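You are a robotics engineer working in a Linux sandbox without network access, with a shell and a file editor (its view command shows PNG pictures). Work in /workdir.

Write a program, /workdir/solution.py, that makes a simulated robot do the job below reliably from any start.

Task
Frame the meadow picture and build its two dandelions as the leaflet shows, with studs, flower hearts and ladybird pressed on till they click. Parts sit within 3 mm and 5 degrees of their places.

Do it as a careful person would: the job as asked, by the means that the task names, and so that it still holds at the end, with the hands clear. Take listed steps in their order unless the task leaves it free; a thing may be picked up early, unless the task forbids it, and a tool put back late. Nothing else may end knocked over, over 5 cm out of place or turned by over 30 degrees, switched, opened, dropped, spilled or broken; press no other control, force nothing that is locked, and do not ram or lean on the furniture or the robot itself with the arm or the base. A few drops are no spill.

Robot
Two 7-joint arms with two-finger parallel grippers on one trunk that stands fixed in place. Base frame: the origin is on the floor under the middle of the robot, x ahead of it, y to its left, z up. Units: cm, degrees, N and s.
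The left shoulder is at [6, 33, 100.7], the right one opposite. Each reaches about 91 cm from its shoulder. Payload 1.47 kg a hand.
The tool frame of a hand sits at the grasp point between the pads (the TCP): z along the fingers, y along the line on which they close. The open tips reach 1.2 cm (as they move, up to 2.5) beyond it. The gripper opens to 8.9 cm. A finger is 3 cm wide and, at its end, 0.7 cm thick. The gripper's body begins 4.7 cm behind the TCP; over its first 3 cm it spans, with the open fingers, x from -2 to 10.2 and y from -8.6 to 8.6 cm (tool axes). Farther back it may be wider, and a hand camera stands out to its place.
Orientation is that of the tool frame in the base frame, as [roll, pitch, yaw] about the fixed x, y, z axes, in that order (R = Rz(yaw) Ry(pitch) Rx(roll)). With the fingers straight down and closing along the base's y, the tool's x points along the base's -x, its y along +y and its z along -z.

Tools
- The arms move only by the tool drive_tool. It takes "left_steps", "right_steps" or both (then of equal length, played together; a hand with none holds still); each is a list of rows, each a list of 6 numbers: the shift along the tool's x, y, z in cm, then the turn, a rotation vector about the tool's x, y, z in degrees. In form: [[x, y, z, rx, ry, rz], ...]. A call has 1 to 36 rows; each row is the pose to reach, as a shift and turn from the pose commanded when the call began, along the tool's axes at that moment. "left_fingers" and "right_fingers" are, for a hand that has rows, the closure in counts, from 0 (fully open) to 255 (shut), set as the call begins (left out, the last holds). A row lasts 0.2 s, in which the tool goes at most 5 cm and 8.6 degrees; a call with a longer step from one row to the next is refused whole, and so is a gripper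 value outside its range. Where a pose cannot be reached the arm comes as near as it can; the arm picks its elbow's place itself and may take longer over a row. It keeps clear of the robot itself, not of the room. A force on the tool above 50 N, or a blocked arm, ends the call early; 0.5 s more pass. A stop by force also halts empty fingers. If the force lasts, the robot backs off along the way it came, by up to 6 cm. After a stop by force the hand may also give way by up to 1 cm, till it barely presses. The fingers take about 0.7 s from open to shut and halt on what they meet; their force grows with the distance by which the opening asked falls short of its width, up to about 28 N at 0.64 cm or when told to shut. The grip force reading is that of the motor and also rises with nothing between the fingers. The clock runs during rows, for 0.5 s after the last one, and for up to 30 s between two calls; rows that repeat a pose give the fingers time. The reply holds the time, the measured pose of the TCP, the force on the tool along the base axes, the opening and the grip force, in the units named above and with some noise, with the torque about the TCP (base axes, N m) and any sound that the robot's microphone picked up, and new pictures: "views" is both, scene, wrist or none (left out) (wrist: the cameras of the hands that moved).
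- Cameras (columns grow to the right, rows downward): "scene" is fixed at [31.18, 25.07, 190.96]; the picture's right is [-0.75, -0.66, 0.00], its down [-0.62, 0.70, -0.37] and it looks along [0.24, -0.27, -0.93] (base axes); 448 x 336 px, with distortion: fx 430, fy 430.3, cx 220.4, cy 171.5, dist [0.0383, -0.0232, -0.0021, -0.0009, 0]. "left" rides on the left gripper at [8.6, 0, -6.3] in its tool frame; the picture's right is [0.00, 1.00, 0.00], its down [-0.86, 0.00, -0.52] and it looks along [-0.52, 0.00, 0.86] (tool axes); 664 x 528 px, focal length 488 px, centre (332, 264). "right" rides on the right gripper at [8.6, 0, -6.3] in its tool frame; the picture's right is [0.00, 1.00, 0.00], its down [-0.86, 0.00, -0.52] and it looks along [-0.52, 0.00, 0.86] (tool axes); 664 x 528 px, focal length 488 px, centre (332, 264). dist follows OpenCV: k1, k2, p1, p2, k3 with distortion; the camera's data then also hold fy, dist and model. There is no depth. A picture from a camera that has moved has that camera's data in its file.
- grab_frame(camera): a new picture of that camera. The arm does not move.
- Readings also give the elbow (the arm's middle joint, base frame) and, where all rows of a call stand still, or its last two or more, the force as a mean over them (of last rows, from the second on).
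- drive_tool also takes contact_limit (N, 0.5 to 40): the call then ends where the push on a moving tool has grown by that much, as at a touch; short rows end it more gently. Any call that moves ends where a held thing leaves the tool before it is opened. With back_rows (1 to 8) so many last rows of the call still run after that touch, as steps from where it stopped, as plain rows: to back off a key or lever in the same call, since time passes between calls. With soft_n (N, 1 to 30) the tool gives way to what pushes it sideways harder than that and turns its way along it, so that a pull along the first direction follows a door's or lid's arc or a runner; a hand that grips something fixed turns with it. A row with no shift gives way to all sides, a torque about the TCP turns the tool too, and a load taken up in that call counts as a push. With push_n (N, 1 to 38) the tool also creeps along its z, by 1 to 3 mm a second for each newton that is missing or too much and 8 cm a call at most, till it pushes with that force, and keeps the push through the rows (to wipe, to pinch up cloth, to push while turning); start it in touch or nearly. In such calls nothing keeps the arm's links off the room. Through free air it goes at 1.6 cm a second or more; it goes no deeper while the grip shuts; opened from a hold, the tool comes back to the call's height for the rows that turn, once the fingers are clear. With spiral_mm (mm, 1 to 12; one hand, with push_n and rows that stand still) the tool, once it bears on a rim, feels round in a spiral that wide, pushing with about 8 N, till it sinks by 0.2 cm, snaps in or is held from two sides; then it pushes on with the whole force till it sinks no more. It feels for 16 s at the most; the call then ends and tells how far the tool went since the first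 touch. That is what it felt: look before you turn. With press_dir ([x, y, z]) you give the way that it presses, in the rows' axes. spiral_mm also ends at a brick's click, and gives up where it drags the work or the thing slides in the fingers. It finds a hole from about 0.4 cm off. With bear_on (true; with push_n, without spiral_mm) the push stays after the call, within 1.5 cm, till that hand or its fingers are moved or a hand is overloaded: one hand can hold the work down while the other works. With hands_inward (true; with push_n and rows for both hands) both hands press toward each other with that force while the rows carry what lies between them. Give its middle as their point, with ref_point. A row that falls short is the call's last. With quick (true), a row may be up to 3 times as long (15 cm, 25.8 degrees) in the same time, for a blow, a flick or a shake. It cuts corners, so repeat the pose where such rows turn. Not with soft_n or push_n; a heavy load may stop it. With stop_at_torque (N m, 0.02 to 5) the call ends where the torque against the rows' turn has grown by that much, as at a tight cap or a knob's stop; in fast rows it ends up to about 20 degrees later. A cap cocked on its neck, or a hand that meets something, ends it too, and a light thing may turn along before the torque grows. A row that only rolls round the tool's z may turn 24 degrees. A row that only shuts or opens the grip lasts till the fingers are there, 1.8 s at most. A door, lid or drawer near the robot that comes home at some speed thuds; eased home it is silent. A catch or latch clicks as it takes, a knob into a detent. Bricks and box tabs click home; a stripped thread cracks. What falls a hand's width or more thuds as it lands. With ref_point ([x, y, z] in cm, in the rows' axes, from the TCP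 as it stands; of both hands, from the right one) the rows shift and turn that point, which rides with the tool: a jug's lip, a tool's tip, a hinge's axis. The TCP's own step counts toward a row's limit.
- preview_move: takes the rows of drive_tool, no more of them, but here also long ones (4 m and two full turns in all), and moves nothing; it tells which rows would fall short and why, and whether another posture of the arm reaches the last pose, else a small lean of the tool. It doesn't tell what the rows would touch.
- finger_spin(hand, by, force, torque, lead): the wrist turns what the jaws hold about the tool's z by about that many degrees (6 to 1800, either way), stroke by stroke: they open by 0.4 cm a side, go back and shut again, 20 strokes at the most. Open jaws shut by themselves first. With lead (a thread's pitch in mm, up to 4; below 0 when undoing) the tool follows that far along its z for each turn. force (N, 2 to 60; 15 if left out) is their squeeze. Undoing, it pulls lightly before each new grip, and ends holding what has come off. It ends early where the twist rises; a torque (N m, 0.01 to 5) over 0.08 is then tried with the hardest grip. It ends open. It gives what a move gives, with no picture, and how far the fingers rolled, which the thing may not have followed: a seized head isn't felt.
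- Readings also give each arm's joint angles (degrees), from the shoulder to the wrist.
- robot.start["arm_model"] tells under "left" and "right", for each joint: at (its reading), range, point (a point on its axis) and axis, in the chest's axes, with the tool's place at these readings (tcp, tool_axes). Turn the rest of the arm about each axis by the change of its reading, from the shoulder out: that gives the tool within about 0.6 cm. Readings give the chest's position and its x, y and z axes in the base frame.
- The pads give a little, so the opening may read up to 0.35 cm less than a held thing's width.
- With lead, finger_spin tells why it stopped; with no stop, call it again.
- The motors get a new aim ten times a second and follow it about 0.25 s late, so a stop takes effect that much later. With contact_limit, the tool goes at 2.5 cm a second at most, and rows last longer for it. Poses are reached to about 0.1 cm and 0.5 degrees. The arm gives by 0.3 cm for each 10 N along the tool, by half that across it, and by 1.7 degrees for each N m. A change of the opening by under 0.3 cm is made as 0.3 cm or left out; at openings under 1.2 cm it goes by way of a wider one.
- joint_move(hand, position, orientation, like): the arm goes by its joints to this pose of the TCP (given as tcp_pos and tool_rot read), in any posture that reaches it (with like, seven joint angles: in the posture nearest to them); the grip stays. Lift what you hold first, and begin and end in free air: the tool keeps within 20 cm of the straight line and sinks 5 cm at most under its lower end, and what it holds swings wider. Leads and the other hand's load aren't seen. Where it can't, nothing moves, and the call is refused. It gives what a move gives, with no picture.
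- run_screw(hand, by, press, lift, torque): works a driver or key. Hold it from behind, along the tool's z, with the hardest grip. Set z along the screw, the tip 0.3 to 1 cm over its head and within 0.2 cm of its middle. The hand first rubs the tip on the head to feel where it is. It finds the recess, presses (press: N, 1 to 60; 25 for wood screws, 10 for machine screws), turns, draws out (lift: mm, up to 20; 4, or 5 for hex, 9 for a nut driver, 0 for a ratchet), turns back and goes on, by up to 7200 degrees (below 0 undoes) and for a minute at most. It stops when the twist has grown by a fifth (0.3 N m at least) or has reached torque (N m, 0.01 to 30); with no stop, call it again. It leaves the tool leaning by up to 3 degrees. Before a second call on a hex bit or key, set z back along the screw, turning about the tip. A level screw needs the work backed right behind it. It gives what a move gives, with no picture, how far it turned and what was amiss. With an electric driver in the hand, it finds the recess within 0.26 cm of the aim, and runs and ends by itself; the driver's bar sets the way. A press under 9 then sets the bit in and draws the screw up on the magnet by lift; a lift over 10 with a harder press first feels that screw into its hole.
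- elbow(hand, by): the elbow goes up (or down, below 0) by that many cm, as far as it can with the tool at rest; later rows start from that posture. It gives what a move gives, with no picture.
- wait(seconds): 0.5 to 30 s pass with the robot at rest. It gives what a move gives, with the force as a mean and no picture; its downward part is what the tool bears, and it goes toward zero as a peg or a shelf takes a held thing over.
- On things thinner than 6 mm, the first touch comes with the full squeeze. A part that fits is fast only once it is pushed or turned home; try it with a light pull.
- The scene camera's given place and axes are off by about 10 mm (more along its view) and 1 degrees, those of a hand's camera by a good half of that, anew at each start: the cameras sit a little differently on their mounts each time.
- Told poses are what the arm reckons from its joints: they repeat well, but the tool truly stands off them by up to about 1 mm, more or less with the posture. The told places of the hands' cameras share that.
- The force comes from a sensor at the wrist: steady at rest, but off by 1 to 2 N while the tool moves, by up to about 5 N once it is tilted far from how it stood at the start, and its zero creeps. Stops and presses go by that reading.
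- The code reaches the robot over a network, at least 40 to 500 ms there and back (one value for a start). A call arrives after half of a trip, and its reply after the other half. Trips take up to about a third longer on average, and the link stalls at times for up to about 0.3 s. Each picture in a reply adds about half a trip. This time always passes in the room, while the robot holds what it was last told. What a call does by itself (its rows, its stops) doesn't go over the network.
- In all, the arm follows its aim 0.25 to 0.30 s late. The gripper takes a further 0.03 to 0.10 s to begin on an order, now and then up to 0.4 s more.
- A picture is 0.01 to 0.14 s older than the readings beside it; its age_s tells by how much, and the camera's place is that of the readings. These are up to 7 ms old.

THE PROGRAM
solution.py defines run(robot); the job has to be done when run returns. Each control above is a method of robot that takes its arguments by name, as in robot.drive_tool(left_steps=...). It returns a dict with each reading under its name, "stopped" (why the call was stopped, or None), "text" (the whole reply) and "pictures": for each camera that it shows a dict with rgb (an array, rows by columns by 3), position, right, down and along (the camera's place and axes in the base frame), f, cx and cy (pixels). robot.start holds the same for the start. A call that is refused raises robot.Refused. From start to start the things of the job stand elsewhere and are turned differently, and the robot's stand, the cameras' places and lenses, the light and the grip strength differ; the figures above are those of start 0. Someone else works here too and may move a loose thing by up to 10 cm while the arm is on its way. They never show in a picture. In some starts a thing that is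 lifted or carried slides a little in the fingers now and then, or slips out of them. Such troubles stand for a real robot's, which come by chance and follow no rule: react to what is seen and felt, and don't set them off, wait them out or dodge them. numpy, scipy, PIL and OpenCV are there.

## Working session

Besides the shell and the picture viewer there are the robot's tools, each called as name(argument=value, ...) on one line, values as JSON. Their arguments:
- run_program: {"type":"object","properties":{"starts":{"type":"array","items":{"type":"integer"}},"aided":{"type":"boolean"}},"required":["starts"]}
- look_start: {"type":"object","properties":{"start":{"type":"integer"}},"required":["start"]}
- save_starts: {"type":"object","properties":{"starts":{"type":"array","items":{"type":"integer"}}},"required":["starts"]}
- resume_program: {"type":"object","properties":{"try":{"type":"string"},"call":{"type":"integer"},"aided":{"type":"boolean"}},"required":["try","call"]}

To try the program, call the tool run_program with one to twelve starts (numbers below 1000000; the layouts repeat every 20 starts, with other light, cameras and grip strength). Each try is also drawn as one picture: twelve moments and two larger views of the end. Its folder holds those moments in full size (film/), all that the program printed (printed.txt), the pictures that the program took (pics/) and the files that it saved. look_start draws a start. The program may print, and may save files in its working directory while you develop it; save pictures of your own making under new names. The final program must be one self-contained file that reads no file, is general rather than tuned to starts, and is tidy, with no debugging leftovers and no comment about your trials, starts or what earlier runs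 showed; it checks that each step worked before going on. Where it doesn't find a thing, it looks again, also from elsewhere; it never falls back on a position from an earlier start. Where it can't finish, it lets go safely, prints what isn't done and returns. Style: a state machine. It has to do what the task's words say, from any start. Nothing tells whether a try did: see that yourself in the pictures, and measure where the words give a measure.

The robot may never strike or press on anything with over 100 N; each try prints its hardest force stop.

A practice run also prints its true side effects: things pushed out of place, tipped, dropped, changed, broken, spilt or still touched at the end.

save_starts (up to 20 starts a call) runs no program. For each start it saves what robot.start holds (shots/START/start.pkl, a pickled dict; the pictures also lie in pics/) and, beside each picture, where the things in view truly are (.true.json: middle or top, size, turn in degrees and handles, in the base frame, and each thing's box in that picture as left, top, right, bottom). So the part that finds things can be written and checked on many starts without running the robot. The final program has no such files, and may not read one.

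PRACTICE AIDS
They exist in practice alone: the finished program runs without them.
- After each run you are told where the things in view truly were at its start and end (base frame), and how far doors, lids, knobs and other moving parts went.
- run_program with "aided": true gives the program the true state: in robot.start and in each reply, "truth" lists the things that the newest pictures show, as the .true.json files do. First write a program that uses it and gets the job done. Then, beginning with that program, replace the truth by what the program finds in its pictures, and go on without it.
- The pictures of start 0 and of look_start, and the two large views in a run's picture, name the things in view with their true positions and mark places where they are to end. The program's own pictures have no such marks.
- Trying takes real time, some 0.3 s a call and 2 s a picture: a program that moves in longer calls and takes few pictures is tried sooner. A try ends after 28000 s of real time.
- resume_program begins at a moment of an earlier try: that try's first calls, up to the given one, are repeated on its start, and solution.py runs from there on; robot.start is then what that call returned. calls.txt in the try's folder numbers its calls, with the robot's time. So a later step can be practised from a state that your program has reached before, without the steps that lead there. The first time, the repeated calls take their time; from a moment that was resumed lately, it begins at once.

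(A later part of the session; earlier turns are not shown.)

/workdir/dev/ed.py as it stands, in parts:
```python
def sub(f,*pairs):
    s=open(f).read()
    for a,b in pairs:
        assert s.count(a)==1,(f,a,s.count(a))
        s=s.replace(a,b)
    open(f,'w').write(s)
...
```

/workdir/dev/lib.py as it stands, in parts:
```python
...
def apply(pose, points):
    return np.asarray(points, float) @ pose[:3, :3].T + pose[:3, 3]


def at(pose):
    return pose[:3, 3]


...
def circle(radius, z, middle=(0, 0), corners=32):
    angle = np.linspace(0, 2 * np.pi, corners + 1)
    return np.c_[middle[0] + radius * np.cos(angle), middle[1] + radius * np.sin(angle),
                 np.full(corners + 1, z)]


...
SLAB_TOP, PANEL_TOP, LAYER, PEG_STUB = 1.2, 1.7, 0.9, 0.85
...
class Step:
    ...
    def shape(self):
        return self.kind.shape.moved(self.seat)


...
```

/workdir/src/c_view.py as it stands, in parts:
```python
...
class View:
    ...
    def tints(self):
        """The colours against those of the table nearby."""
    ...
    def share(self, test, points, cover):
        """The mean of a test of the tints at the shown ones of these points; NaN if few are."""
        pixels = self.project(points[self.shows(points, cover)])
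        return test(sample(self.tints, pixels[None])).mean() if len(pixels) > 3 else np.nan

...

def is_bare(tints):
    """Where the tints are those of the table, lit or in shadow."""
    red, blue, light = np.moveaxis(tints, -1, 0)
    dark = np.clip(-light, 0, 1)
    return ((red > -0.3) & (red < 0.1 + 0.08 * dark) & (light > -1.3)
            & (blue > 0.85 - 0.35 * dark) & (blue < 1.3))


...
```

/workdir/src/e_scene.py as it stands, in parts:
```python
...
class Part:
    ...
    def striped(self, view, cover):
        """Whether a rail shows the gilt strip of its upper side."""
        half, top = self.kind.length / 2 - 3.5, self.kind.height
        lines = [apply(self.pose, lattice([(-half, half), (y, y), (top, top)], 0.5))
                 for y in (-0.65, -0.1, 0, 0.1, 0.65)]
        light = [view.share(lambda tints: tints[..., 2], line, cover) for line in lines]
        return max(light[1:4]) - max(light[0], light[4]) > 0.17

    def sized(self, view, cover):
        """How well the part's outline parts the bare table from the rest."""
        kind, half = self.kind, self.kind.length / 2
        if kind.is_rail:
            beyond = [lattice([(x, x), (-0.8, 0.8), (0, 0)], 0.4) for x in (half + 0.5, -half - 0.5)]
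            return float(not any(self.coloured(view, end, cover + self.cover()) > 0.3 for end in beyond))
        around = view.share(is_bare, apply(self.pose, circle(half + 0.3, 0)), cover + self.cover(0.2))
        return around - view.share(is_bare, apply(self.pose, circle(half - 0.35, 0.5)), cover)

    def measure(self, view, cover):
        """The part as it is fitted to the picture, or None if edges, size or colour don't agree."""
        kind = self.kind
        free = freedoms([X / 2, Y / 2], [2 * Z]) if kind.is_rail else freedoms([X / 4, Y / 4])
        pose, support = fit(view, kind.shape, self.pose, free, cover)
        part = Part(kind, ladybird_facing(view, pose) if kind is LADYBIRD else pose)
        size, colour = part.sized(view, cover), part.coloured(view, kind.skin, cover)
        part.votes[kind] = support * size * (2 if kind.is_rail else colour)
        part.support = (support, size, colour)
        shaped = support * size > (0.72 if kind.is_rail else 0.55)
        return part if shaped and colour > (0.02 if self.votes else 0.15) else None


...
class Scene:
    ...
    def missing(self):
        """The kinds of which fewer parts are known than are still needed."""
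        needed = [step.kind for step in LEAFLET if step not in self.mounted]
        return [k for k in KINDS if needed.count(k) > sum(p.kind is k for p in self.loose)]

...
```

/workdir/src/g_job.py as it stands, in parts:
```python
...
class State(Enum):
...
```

```bash
cd /workdir; sed -n 1,310p src/g_job.py
```

```text
# ---------------------------------------------------------------- the job

class State(Enum):
    FIND_BOARD = auto()
    CALIBRATE = auto()
    SEARCH = auto()
    CHOOSE = auto()
    SLIDE = auto()
    PICK = auto()
    RELAY = auto()
    HAND_OVER = auto()
    ALIGN = auto()
    INSERT = auto()
    CHECK = auto()
    RETAKE = auto()
    PRESS = auto()
    RESTORE = auto()
    RECOVER = auto()
    SET_ASIDE = auto()
    FIND_MOVED = auto()
    FIND_FALLEN = auto()
    REFIND_BOARD = auto()
    GIVE_UP = auto()
    DONE = auto()


PATIENCE = 70    # states that one step of the leaflet may take
SEARCHES = ((48, 330), (46, 250), (32, 150), (40, 30), (26, 90))    # distance, right hand's wind
BOARD_VIEWS = ((0, 0, 40, 330), (-7, 0, 36, 255), (-3, -7, 42, 180), (0, 7, 34, 90))


class Job:
    """The state machine. Each state is a method that returns the next state."""

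    def __init__(self, robot):
        self.robot = robot
        self.hands = [Hand(robot, "right"), Hand(robot, "left")]
        self.hand = self.hands[0]
        self.scene = self.plan = self.seat = self.destination = self.lost = self.trouble = None
        self.holding = self.calibrated = self.unpressed = False
        self.effort = self.searches = self.slides = self.impasses = 0
        self.failures, self.misses, self.faults = [], [], []

    def run(self):
        state = State.FIND_BOARD
        while state is not State.DONE:
            self.effort += 1
            try:
                state = self.give_up() if self.effort > PATIENCE else getattr(self, state.name.lower())()
            except (Trouble, ValueError, self.robot.Refused) as trouble:
                print(f"{state.name}: {trouble}")
                self.trouble, state = trouble, State.RECOVER

    @property
    def steps(self):
        return LEAFLET[len(self.scene.mounted):] if self.scene else LEAFLET

    @property
    def idle_hand(self):
        return next(hand for hand in self.hands if hand is not self.hand)

    def planner(self):
        return Planner(self.scene, self.hands, self.hand, self.failures)

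    def next_step(self):
        self.effort = self.searches = self.slides = self.impasses = 0
        self.failures, self.misses = [], []
        return State.CHOOSE

    # ---- moving about

    def use(self, hand):
        """Makes this the working hand; the other one goes out of its way."""
        if hand is not self.hand:
            self.travel(self.hand.parking)
            self.hand = hand
        if hand.table:
            self.scene.board = shifted(self.scene.board, Z * (hand.table - self.scene.table))

    def travel(self, goal):
        hand, load = self.hand, np.zeros((0, 3))
        if self.holding:
            load = apply(self.plan.grip, self.plan.part.kind.shape.points)
        (start, *stops), stride = self.planner().route(hand, goal, load)
        if norm(at(start) - at(hand.aim)) > 0.5:
            hand.move(start)
        for stop in stops:
            hand.swing(stop, stride)
        if norm(at(goal) - at(stops[-1])) > 0.1:
            hand.move(goal)

    def look_at(self, target, distance, wind):
        """A picture of the target from a safe pose, or None if there is none."""
        hand, relief = self.hand, Relief(self.scene)
        for other in sorted(range(30, 331, 30), key=lambda w: abs(w - wind)):
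            pose = hand.viewpoint(target, distance, other)
            if pose is not None and relief.room(hand.body(pose, hand.width)) == 3:
                self.travel(pose)
                return hand.look()
        return None

    def explore(self, distance, wind, around, enough=lambda: False):
        """Looks over the working hand's half of the table, outward from a place."""
        scene, hand = self.scene, self.hand
        offset = FINE.xy - at(scene.home)[:2]
        todo = (hand.side * offset[..., 1] > -2) & (np.abs(offset) < (30, 52)).all(-1)
        hand.grip(FULL_OPENING)
        while not enough():
            table = FINE.morph(scene.level_ground(), cv2.MORPH_DILATE, 1.5)
            places = FINE.xy[FINE.morph(todo & table, cv2.MORPH_OPEN, 1.5)]
            if not len(places):
                return
            nearest = places[norm(places - around[:2], axis=1).argmin()]
            target = places[norm(places - nearest, axis=1) < 0.45 * distance].mean(0)
            todo &= ~FINE.within(5, target) & ~FINE.within(5, nearest)
            view = self.look_at(np.r_[target, scene.table], distance, hand.mirrored(wind))
            if view:
                scene.observe(view)
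                seen = FINE.morph(FINE.from_above(view, scene.table)[1], cv2.MORPH_ERODE, 3)
                todo &= ~(seen & FINE.within(0.95 * distance, at(view.pose)))

    def lift(self):
        self.hand.move(self.planner().raised(self.hand.aim, hand_points(0)))

    def let_go(self):
        self.hand.grip(self.hand.width + RELEASE)
        self.holding = False
        self.lift()

    # ---- getting to know the place

    def find_board(self):
        """Looks for the board from one place after another."""
        self.scene = None
        for hand in sorted(self.hands, key=lambda h: h is not self.hand):
            hand.forget_camera()
            if at(hand.pose)[2] < 100:
                hand.move(shifted(hand.aim, Z * 6), opening=FULL_OPENING)
        hand = self.hand = self.hands[0]
        self.hands[1].swing(self.hands[1].parking)
        for x, y, wind in ((62, -5, 330), (62, 15, 300), (72, -15, 300), (52, 0, 240)):
            hand.swing(hand.viewpoint(np.array([x, y, 76]), 50, wind))
            board = spot_board(hand.look(), BOARD, np.arange(64, 85, 2.5), [])
            if board is not None:
                self.scene = Scene(board)
                return State.CALIBRATE
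        print("The picture board was not found.")
        return State.GIVE_UP

    def touch_board(self, board, views):
        """How much higher the board is felt to be than seen; adds two close pictures of it."""
        hand = self.hand
        touch = tool_pose(apply(board, (-8.7, 7 * hand.side, SLAB_TOP + tip_reach(0))),
                          yaw_of(board) - 90 * hand.side)
        hand.swing(hand.first_in_reach(shifted(touch, (3, 0, 14)), shifted(touch, Z * 14)))
        views.append(hand.look())
        hand.move(shifted(touch, Z * 6), opening=0)
        if not hand.feel(shifted(touch, Z * -2.2), 2, 0.15):
            raise Trouble("the fingers did not meet the board")
        rise = Z * (at(hand.pose)[2] - at(touch)[2])
        hand.move(shifted(touch, Z * 12))
        hand.grip(FULL_OPENING)
        places = (apply(board, (-6, 4 * hand.side, 16)), at(hand.aim))
        hand.swing(hand.first_in_reach(*(tool_pose(p, yaw_of(board) + 90 * hand.side) for p in places)))
        views.append(hand.look())
        return rise

    def calibrate(self):
        """Each hand finds how its camera sits, feels the table's level and maps its side."""
        scene = self.scene
        for hand in self.hands:
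            self.use(hand)
            views = []
            for x, y, distance, wind in BOARD_VIEWS:
                target = at(scene.board) + (x, y * hand.side, 0)
                hand.swing(hand.viewpoint(target, distance, hand.mirrored(wind)))
                views.append(hand.look())
            board = fit_camera(hand, views, scene.board, False)
            rise = self.touch_board(board, views)
            hand.camera_error = inv(views[0].told) @ shifted(views[0].pose, rise)
            scene.board = scene.home = fit_camera(hand, views, shifted(board, rise), True)
            hand.doubt, hand.table, hand.table_colour = 0, scene.table, scene.table_colour(views[0])
            for view in views[:len(BOARD_VIEWS)]:
                scene.observe(view)
            self.explore(*SEARCHES[0], at(scene.board))
        self.calibrated = True
        return State.SEARCH if scene.missing() else State.CHOOSE

    def search(self):
        """Looks again for missing parts, each time from elsewhere."""
        scene, around = self.scene, at(self.hand.pose)
        self.searches += 1
        for hand in sorted(self.hands, key=lambda h: h is not self.hand):
            if scene.missing():
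                self.use(hand)
                self.explore(*SEARCHES[self.searches % len(SEARCHES)], around,
                             lambda: not scene.missing())
        return State.SEARCH if scene.missing() and self.searches < 3 else State.CHOOSE

    # ---- one part

    def choose(self):
        """Decides what comes next: a rescue, a search, a slide of the board, a relay or a mounting."""
        scene, planner, steps = self.scene, self.planner(), self.steps
        self.plan = None
        if not steps:
            return State.RESTORE
        kind, seat = steps[0].kind, scene.board @ steps[0].seat
        fallen = [part for part in scene.loose if part.fallen]
        if fallen:
            self.plan = planner.rescue(fallen[0], steps[0])
            return State.PICK if self.plan else self.way_out(fallen[:1])
        if kind in scene.missing() and self.searches < len(SEARCHES):
            return State.SEARCH
        parts = [part for part in scene.loose if part.kind is kind]
        if not parts:
            print(f"No {kind.name} was found.")
            return self.look_again(Part(kind, scene.board, fallen=True))
        shift, blockers = planner.slide(steps) if self.may_slide() else (np.zeros(3), [])
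        if shift.any() and not blockers:
            return self.slide_by(shift)
        self.plan = (planner.relay(blockers, reserved=scene.footprint(2, shift))
                     or planner.direct(parts, seat) or planner.relay(parts, seat))
        return State.PICK if self.plan else self.way_out(parts)

    def may_slide(self):
        return bool(self.scene.mounted) and self.slides < 3

    def slide_by(self, shift):
        self.destination = shifted(self.scene.board, shift)
        return State.SLIDE

    def way_out(self, parts):
        """For parts that no hand gets at: takes the board or a neighbour away, or looks again."""
        scene, planner = self.scene, self.planner()
        print(f"No way was found to take the {parts[0].kind.name}.")
        beside = [part for part in parts if -0.5 < part.gap(scene.board) < 3.5]
        if beside and self.may_slide():
            shift, blockers = planner.slide(self.steps, beside)
            if shift.any() and not blockers:
                return self.slide_by(shift)
        around = parts[0].footprint(3)
        neighbours = [p for p in scene.loose if p is not parts[0] and around[p.footprint()].any()]
        self.plan = planner.relay(neighbours, reserved=around) if self.impasses else None
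        return State.PICK if self.plan else self.look_again(parts[0])

    def look_again(self, part):
        self.lost, self.misses = part, []
        self.impasses += 1
        return State.GIVE_UP if self.impasses > 3 else State.FIND_FALLEN if part.fallen else State.FIND_MOVED

    def pick(self):
        """Measures the part from close by and grips it."""
        scene, plan, old, kind = self.scene, self.plan, self.plan.part, self.plan.part.kind
        self.use(plan.hand)
        self.hand.clicked = False
        self.hand.grip(plan.opening)
        self.travel(stand_off(kind, plan.pick))
        if old.fallen:
            scene.loose.remove(old)
            self.misses.append(apply(old.pose, kind.middle))
            self.hand.take(old, plan.pick)
            self.misses.pop()
            return self.picked()
        part = min((p for p in scene.observe(self.hand.look()) if p.kind is kind),
                   key=lambda p: norm(at(p.pose) - at(old.pose)), default=None)
        if part is None or not part.overlaps(old):
            scene.loose = [p for p in scene.loose if p is not old]
            raise Trouble(f"the {kind.name} is not where it was")
        turn = wrap(yaw_of(part.pose) - yaw_of(old.pose), kind.period) if kind.period else 0
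        shift = at(part.pose) - at(old.pose)
        pick = twisted(plan.pick, np.r_[shift, Z * turn], at(old.pose))
        if (abs(turn) > 20 or norm(shift) > 1.5 or self.hand.spare(pick) < -0.5
                or not Relief(scene, part).room(self.hand.body(pick, plan.opening))):
            return State.CHOOSE
        self.hand.take(part, pick)
        plan.part, plan.pick = part, pick
        if not self.measure_grip(self.hand.look()) and len(self.failures) < 3:
            raise Trouble(f"the {kind.name} does not lie between the fingers as it should")
        scene.ground |= part.footprint(0.4)
        scene.loose.remove(part)
        return self.picked()

    def picked(self):
        self.holding = True
        if self.plan.spot is not None:
            return State.RELAY
        return State.HAND_OVER if self.plan.part.overturned else State.ALIGN

    def measure_grip(self, view):
        """Fits the held part to the picture; tells whether it was found between the fingers."""
        if not self.hand.holds(self.plan.part):
            raise Trouble(f"the {self.plan.part.kind.name} is no longer held")
        pose = held_pose(view, self.plan.part.kind, self.plan.grip)
        if pose is not None:
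            self.plan.grip = inv(view.tool) @ pose
        return pose is not None

    def relay(self):
        """Sets the held part down on the table."""
        plan, hand, planner = self.plan, self.hand, self.planner()
        way = planner.put(plan, plan.spot)
        if way is None:
            return State.SET_ASIDE
        self.travel(planner.raised(way[1], at(plan.grip)[None]))
        if not plan.part.fallen:
            self.measure_grip(hand.look())
        put = flat(at(plan.spot), yaw_of(hand.pose @ plan.grip)) @ inv(plan.grip)
```

```bash
cd /workdir; sed -n 311,620p src/g_job.py
```

```text
        hand.move(placed(put, at(hand.aim)))
        if not hand.feel(shifted(put, Z * -1), 2.5, 0.2):
            raise Trouble(f"the {plan.part.kind.name} did not meet the table")
        pose = hand.pose @ plan.grip
        plan.part.pose = self.scene.on_table(pose)
        self.scene.loose += [] if plan.part.fallen else [plan.part]
        self.let_go()
        return self.resumed()

    def hand_over(self):
        """Passes a rail that is held the wrong way up to the other hand, which takes it from above."""
        giver, plan, kind = self.hand, self.plan, self.plan.part.kind
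        taker = idle = self.idle_hand
        give = self.planner().meeting(plan, taker)
        self.travel(giver.righted(give))
        giver.jump(give)
        self.measure_grip(giver.look())
        grip, part = grip_of(kind, 0, -5.2), Part(kind, np.eye(4))
        take = max((pose @ inv(grip) for pose in kind.alike(giver.pose @ plan.grip)),
                   key=lambda pose: norm(at(pose) - at(give)))
        taker.grip(kind.width + 2.5)
        taker.jump(take @ frame(-12 * Z))
        try:
            taker.take(part, take)
            self.hand, self.plan, idle = taker, Plan(taker, part, take, grip, 0, 0), giver
        finally:
            idle.grip(idle.width + 2)
            idle.move(idle.aim @ frame(-12 * Z))
            idle.jump(idle.parking)
        taker.jump(taker.righted(take))
        return State.ALIGN

    def align(self):
        """Measures the held part and its peg in one picture."""
        scene, plan, hand, step = self.scene, self.plan, self.hand, self.steps[0]
        kind, planner = step.kind, self.planner()
        way = planner.put(plan, scene.board @ step.seat)
        if way is None or plan.tries > 3 or plan.part.kind is not kind:
            return State.SET_ASIDE
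        plan.tries, plan.put = plan.tries + 1, way[1]
        self.travel(planner.hover(hand, kind, plan.put, plan.grip))
        view = hand.look()
        if not self.measure_grip(view):
            raise Trouble(f"the {kind.name} does not sit in the fingers as it should")
        held = view.tool @ plan.grip
        seat = scene.locate_seat(view, step, kind.shape.cover(held, 0.1))
        debug(view, [(kind.shape, held), (scene.assembly, seat @ inv(step.seat))], kind.shape.cover(held, -0.01))
        turn = wrap(yaw_of(seat) - yaw_of(held), kind.period) if kind.period else 0
        if abs(turn) > 20 or norm(lean_of(held)) > 10:
            return State.ALIGN
        self.seat = flat(at(seat), yaw_of(held) + turn)
        if kind.is_rail:
            hole = min(apply(self.seat, kind.holes), key=lambda h: norm(h - at(view.pose)))
            self.seat = twisted(self.seat, np.r_[0, 0, 0, Z * (0, 0, 0.5, -0.5)[plan.tries - 1]], hole)
        return State.INSERT

    def gaps(self):
        """How far each hole of the held part stands above its place."""
        kind = self.plan.part.kind
        if kind.shape.solids:
            self.measure_grip(self.hand.look())
        return (apply(self.hand.pose @ self.plan.grip, kind.holes) - apply(self.seat, kind.holes))[:, 2]

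    def insert(self):
        """Lowers the part over its peg, and feels for the peg if it bears on the tip."""
        plan, hand, step = self.plan, self.hand, self.steps[0]
        seated = self.seat @ inv(plan.grip)
        above = shifted(seated, Z * (step.depth + 0.8))
        hand.move(placed(above, np.r_[at(above)[:2], at(hand.aim)[2]]), above)
        hand.clicked = False
        hand.feel(shifted(seated, Z * -0.4), 5, 0.15)
        log("touch", at(hand.pose) - at(seated))
        gaps = self.gaps()
        log("insert", gaps, step.depth, hand.clicked)
        if gaps.min() > 0.42 and not hand.clicked:
            hand.spiral()
            gaps = self.gaps()
            log("spiral", gaps, at(hand.pose) - at(seated))
        if not hand.clicked and (gaps.min() > 0.5 or gaps.max() > 0.5 + 0.3 * step.depth):
            raise Trouble(f"the {step.kind.name} did not go onto its peg")
        plan.put, plan.part.pose = hand.aim, self.seat
        self.let_go()
        return State.CHECK

    def check(self):
        """Looks whether the part sits on its seat, from near and from afar; a click is proof enough."""
        scene, hand, step = self.scene, self.hand, self.steps[0]
        sits = not step.kind.is_rail and (scene.shows_mounted(hand.look(), step) or hand.clicked)
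        for turn in (0, 90):
            view = not sits and self.look_at(at(self.seat), 32, (hand.wind(hand.pose) + turn) % 360)
            sits = sits or view and scene.shows_mounted(view, step)
        return self.seated() if sits or self.plan.retaken else State.RETAKE

    def seated(self):
        step = self.steps[0]
        self.scene.mounted.append(step)
        self.unpressed = step.kind.clicks and not self.hand.clicked
        return State.PRESS if self.unpressed else self.next_step()

    def retake(self):
        """Grips again a part that does not seem to sit well on its seat."""
        plan = self.plan
        plan.retaken = True
        self.travel(plan.put @ frame(-STAND_OFF * Z))
        self.hand.take(plan.part, plan.put)
        self.holding = True
        return State.ALIGN

    def press(self):
        """Presses the cap home with the tips of the shut fingers."""
        scene, plan, hand, step = self.scene, self.plan, self.plan.hand, self.scene.mounted[-1]
        plan.presses += 1
        if plan.presses > 1 or norm((at(hand.aim) - at(plan.put))[:2]) > 0.5:
            self.use(hand)
            self.travel(plan.put @ frame(-STAND_OFF * Z))
            scene.locate_board(hand.look())
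        top = apply(scene.board @ step.seat, Z * step.kind.height)
        touch = placed(plan.put, top - plan.put[:3, 2] * tip_reach(0))
        hand.move(placed(touch, np.r_[at(touch)[:2], at(hand.aim)[2] + 0.5]), opening=0)
        hand.move(shifted(touch, Z * 1.2))
        for force in (20, 28, 36):
            hand.feel(shifted(touch, Z * -3), force, 0.15)
            log("press", force, hand.clicked, at(hand.pose) - at(touch))
            hand.move(shifted(touch, Z * 1.2))
            if hand.clicked:
                break
        if not hand.clicked and plan.presses < 2:
            return State.PRESS
        if not hand.clicked:
            self.faults.append(f"{step} did not click")
        self.unpressed = False
        return self.next_step()

    # ---- the board

    def slide(self):
        """Draws the board over the table by its near rail, which the pegs hold."""
        scene, handle = self.scene, Part(LONG_RAIL, self.scene.board @ LEAFLET[0].seat)
        self.slides += 1
        way = self.destination @ inv(scene.board)
        plans = (next((plan for plan in self.planner().picks(handle, hand, False)
                       if hand.spare(way @ plan.pick) > 0.5 and plan.pick[2, 2] < -0.999), None)
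                 for hand in self.hands)
        plan = min(filter(None, plans), key=lambda plan: plan.cost, default=None)
        if plan is None:
            raise Trouble("no hand can slide the board")
        hand, grip = plan.hand, inv(plan.pick) @ scene.board
        self.use(hand)
        hand.grip(plan.opening)
        self.travel(stand_off(LONG_RAIL, plan.pick))
        scene.locate_board(hand.look())
        hand.take(handle, scene.board @ inv(grip))
        try:
            hand.feel(scene.on_table(self.destination) @ inv(grip), 12, 0.5)
        finally:
            scene.board = scene.on_table(hand.pose @ grip)
        self.let_go()
        scene.locate_board(hand.look())
        log("slid", at(scene.board) - at(self.destination), yaw_of(scene.board) - yaw_of(self.destination))
        return State.CHOOSE

    def restore(self):
        """Puts the board back where it stood, and takes the hand away to where it sees the picture."""
        scene = self.scene
        if norm((at(scene.board) - at(scene.home))[:2]) > 0.6 and self.may_slide():
            self.destination = scene.home
            return State.SLIDE
        if self.look_at(at(scene.board), 42, self.hand.mirrored(300)) is None:
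            self.travel(self.hand.parking)
        print("Not done: " + ", ".join(self.faults) if self.faults else "The picture is finished.")
        return State.DONE

    # ---- when things go wrong

    def recover(self):
        """Gets the hand clear, and goes on according to what it holds."""
        plan, hand = self.plan, self.hand
        if not self.calibrated:
            return State.FIND_BOARD
        if plan:
            self.failures.append((plan.hand, plan.hand.wind(plan.pick)))
        if self.holding:
            plan.part.pose = placed(plan.part.pose, at(hand.pose @ plan.grip))
            plan.part.fallen |= not hand.holds(plan.part)
        if self.holding and hand.holds(plan.part):
            self.lift()
        else:
            self.let_go()
        return State.REFIND_BOARD if isinstance(self.trouble, BoardMoved) else self.resumed()

    def resumed(self):
        plan = self.plan
        if self.holding:
            return self.picked() if plan.spot is None else State.SET_ASIDE
        if self.unpressed:
            return State.PRESS
        if plan is None or plan.part in self.scene.loose:
            return State.CHOOSE
        self.lost = plan.part
        return State.FIND_FALLEN if plan.part.fallen or len(self.failures) > 2 else State.FIND_MOVED

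    def set_aside(self):
        """Finds a new spot for the held part, so that it can be taken anew."""
        plan, planner = self.plan, self.planner()
        plan.bad_spots += [] if plan.spot is None else [plan.spot]
        spots = (spot for spot in planner.spots(plan.part)
                 if all(norm(at(spot) - at(bad)) > 5 for bad in plan.bad_spots))
        plan.spot = next((spot for spot in spots if planner.put(plan, spot)), None)
        return State.GIVE_UP if plan.spot is None else State.RELAY

    def views_of(self, place, distance, winds):
        """Pictures of a place from several sides, one after the other."""
        if not self.holding:
            self.use(self.hand if self.hand.side * place[1] > -12 else self.idle_hand)
            self.hand.grip(FULL_OPENING)
        turn = 30 * (self.effort % 3 - 1)
        winds = sorted(winds, reverse=bool(self.hand.wind(self.hand.pose) > 180))
        return filter(None, (self.look_at(place, distance, wind + turn) for wind in winds))

    def study(self, place, distance, winds):
        """All those pictures; they also show which known parts have been nudged."""
        views = list(self.views_of(place, distance, winds))
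        for view in views:
            self.scene.refresh(view)
        return views

    def look_closely(self, kind, place):
        """Close pictures of a place, and the fallen part that they show there or None."""
        views = self.study(place, kind.length + 19, (60, 180, 300))
        return views, measure_fallen(views, kind, self.scene, place)

    def look_round(self, kind, place, distance):
        """The fallen part near a place, or None. Where two grips found nothing, it is not."""
        sighting = Sighting(self.study(place, distance, (100, 260)), kind, self.scene, place)
        cells = FINE.within(0.6 * distance, place) & (sum(FINE.within(2, miss) for miss in self.misses) < 2)
        for _ in range(2):
            pose = sighting.best(cells)
            if pose is None:
                break
            part = self.look_closely(kind, apply(pose, kind.middle))[1]
            if part:
                return part
            cells &= ~Part(kind, pose).footprint(1.5)
        return None

    def find_moved(self):
        """Looks round the place from which a part was moved."""
        scene, lost = self.scene, self.lost
        for view in self.views_of(at(lost.pose), lost.kind.length + 30, (90, 180, 270)):
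            scene.observe(view)
            if lost.kind not in scene.missing():
                return State.CHOOSE
        return State.FIND_FALLEN

    def find_fallen(self):
        """Looks for a part that has slipped out: on its peg, below the hand, then all over."""
        scene, lost, kind, step = self.scene, self.lost, self.lost.kind, self.steps[0]
        log("LOST", at(lost.pose))
        scene.loose = [part for part in scene.loose if part is not lost]
        seat, part = at(scene.board @ step.seat), None
        if self.plan and self.plan.put is not None and norm((at(lost.pose) - seat)[:2]) < 1.5:
            views, part = self.look_closely(kind, seat + kind.middle)
            astray = part and (part.tilt > 15 or norm(at(part.pose) - seat) > 0.6)
            if not astray and any(scene.shows_mounted(view, step) for view in views):
                return self.seated()
        part = part or self.look_round(kind, at(scene.on_table(lost.pose)), kind.length + 30)
        for y in (0, 25, -25, 45):
            part = part or self.look_round(kind, at(scene.home) + (-5, y, 0), 48)
        if part is None:
            return State.SEARCH
        log("FOUND", apply(part.pose, part.kind.middle), part.tilt, part.fallen)
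        scene.loose.append(part)
        return State.CHOOSE

    def refind_board(self):
        """Looks for the board from afar; someone may have moved it."""
        scene, before = self.scene, self.scene.board
        for view in self.views_of(at(before), 50, (60, 150, 240, 330)):
            load = self.plan.part.kind.shape.cover(view.tool @ self.plan.grip, 0.2) if self.holding else []
            spotted = spot_board(view, scene.assembly, [scene.table], load)
            scene.board = before if spotted is None else scene.on_table(spotted)
            with suppress(BoardMoved):
                scene.locate_board(view, load, 0.6)
                if norm(at(scene.board) - at(before)) > 1.5:
                    scene.home = shifted(scene.home, at(scene.board) - at(before))
                return self.resumed()
        if self.holding:
            return State.SET_ASIDE
        print("The picture board was not found again.")
        return State.GIVE_UP

    def give_up(self):
        """Sets down what is held, takes the hand away and tells what is not done."""
        with suppress(Trouble, ValueError, self.robot.Refused):
            if self.holding and self.set_aside() is State.RELAY:
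                self.relay()
        with suppress(Trouble, ValueError, self.robot.Refused):
            if self.holding:
                self.hand.feel(shifted(self.hand.aim, Z * -15), 2.5)
            if self.scene:
                self.let_go()
                self.travel(self.hand.parking)
        unpressed = [f"{self.scene.mounted[-1]} did not click"] if self.unpressed else []
        print("Not done:", ", ".join(self.faults + unpressed + [str(step) for step in self.steps]))
        return State.DONE
```

```bash
cd /workdir; cat dev/ed.py; cat dev/t42.py; cat dev/t45.py | head -60; cp -r src src_old7
```

```text
def sub(f,*pairs):
    s=open(f).read()
    for a,b in pairs:
        assert s.count(a)==1,(f,a,s.count(a))
        s=s.replace(a,b)
    open(f,'w').write(s)
def between(f,a,b,new):
    s=open(f).read(); i=s.index(a); j=s.index(b,i+1) if b else len(s)
    open(f,'w').write(s[:i]+new+s[j:])
# replays the mapping of runs and compares with the known parts at the first choose
from ld import *
import multiprocessing as mpr
cv2.setNumThreads(1)
def one(run):
    R=recs(run); cal=[r for r in R if r['state'] in('calibrate','search')]; first=next(i for i,r in enumerate(R) if r['state'] not in('find_board','calibrate','search'))
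    err={r['hand']:r for r in R[:first]}; S=Scene(R[first]['board']); log=[]
    for i,r in enumerate(R[:first]):
        if r['state']=='find_board' or r['width']<8 or at(r['told'])[2]<101: continue
        r=dict(r,err=err[r['hand']]['err'],colour=err[r['hand']]['colour']); v,_=setup(r); S.observe(v)
    c=Counter(p.kind for p in S.loose); need=Counter(s.kind for s in LEAFLET)
    return run,{k.name:c[k]-need[k] for k in KINDS if c[k]!=need[k]}
runs=sys.argv[1:]
with mpr.Pool(2) as P:
    for r in P.imap(one,runs): print(*r,flush=True)
from ld import *
import multiprocessing as mpr
cv2.setNumThreads(1)
def one(run):
    R=recs(run); first=next(i for i,r in enumerate(R) if r['state'] not in('find_board','calibrate','search')); out=[]
    err={r['hand']:r for r in R[:first]}
    for i,r in enumerate(R):
        if r['state'] not in('calibrate','pick') or r['width']<3 or (i<first and at(r['told'])[2]<101) or r['grip'] is not None: continue
        v,S=setup(dict(R[first] if i<first else r,**{k:r[k] for k in('rgb','told','width','f','mount','hand')},err=err[r['hand']]['err'],colour=err[r['hand']]['colour']))
        for p in S.loose:
            if p.kind.shape.solids or not v.inside(v.project(at(p.pose))): continue
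            p.votes[p.kind]=1; q=p.measure(v,S.cover())
            if q:
                L=lambda rad: v.share(lambda t:t[...,2],apply(q.pose,circle(rad,LAYER)),[])
                out.append((p.kind.name,round(L(.7)-L(.15),2),round(norm(at(v.pose)-at(p.pose))),run,at(p.pose)[:2].round().tolist()))
    return out
with mpr.Pool(2) as P: res=sum(P.map(one,['033_start17','034_start1','034_start3','036_start11','036_start14','037_start11','037_start5','037_start13','037_start18','033_start10']),[])
for k in set(r[0] for r in res):
    rs=sorted((r for r in res if r[0]==k and r[1]==r[1]),key=lambda r:r[1]); print(k,len(rs),'median',rs[len(rs)//2][1]); [print('   ',*r[1:]) for r in rs[:9 if 'grey' in k else 3]]
```

```bash
cd /workdir; export OMP_NUM_THREADS=1 OPENBLAS_NUM_THREADS=1; cat > dev/x1.py <<'E'
from ed import *
sub('src/e_scene.py',
('''    def sized(self, view, cover):''','''    def holeless(self, view, cover):
        """Whether a supposed ring lacks the dark hole in its hub, as a patch of paper does."""
        hub, hole = (view.share(lightness, apply(self.pose, circle(radius, LAYER)), cover)
                     for radius in (0.7, 0.15))
        return not self.kind.shape.solids and hub - hole < 0.15

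    def sized(self, view, cover):'''),
('view.share(lambda tints: tints[..., 2], line, cover)','view.share(lightness, line, cover)'),
('''        part.support = (support, size, colour)
''',''),
('''        return part if shaped and colour > (0.02 if self.votes else 0.15) else None''',
'''        if self.votes:
            return part if shaped and colour > 0.02 else None
        return part if shaped and colour > 0.15 and not part.holeless(view, cover) else None'''))
sub('src/c_view.py',
('''def is_bare(tints):''','''def lightness(tints):
    return tints[..., 2]


def is_bare(tints):'''))
sub('src/g_job.py',
('''            if lost.kind not in scene.missing():
                return State.CHOOSE
        return State.FIND_FALLEN
''','''            near = any(p.kind is lost.kind and norm(at(p.pose) - at(lost.pose)) < 14 for p in scene.loose)
            if near and lost.kind not in scene.missing():
                break
        return State.FIND_FALLEN if lost.kind in scene.missing() else State.CHOOSE
'''))
E
python3 dev/x1.py && dev/mk.sh dev/run_dev.py && time python3 dev/t42.py 033_start17 034_start1 034_start3 036_start11 036_start14 037_start11 037_start5 037_start13 037_start18 033_start10; ls runs | tail -30
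```

```text
033_start17 {'brown heart': 1}
034_start1 {}
034_start3 {'brown heart': 1}
036_start11 {}
036_start14 {}
037_start11 {}
037_start5 {'brown heart': 2}
037_start13 {'brown heart': 1}
037_start18 {}
033_start10 {}
033_start17
033_start19
033_start3
033_start9
034_start1
034_start2
034_start3
034_start4
034_start5
034_start6
035_start11
035_start13
035_start14
035_start15
035_start18
035_start7
035_start8
035_start9
036_start1
036_start11
036_start14
036_start4
036_start6
036_start9
037_start11
037_start13
037_start18
037_start2
037_start5
037_start7
real	3m43.251s
user	7m6.731s
sys	0m3.537s
```

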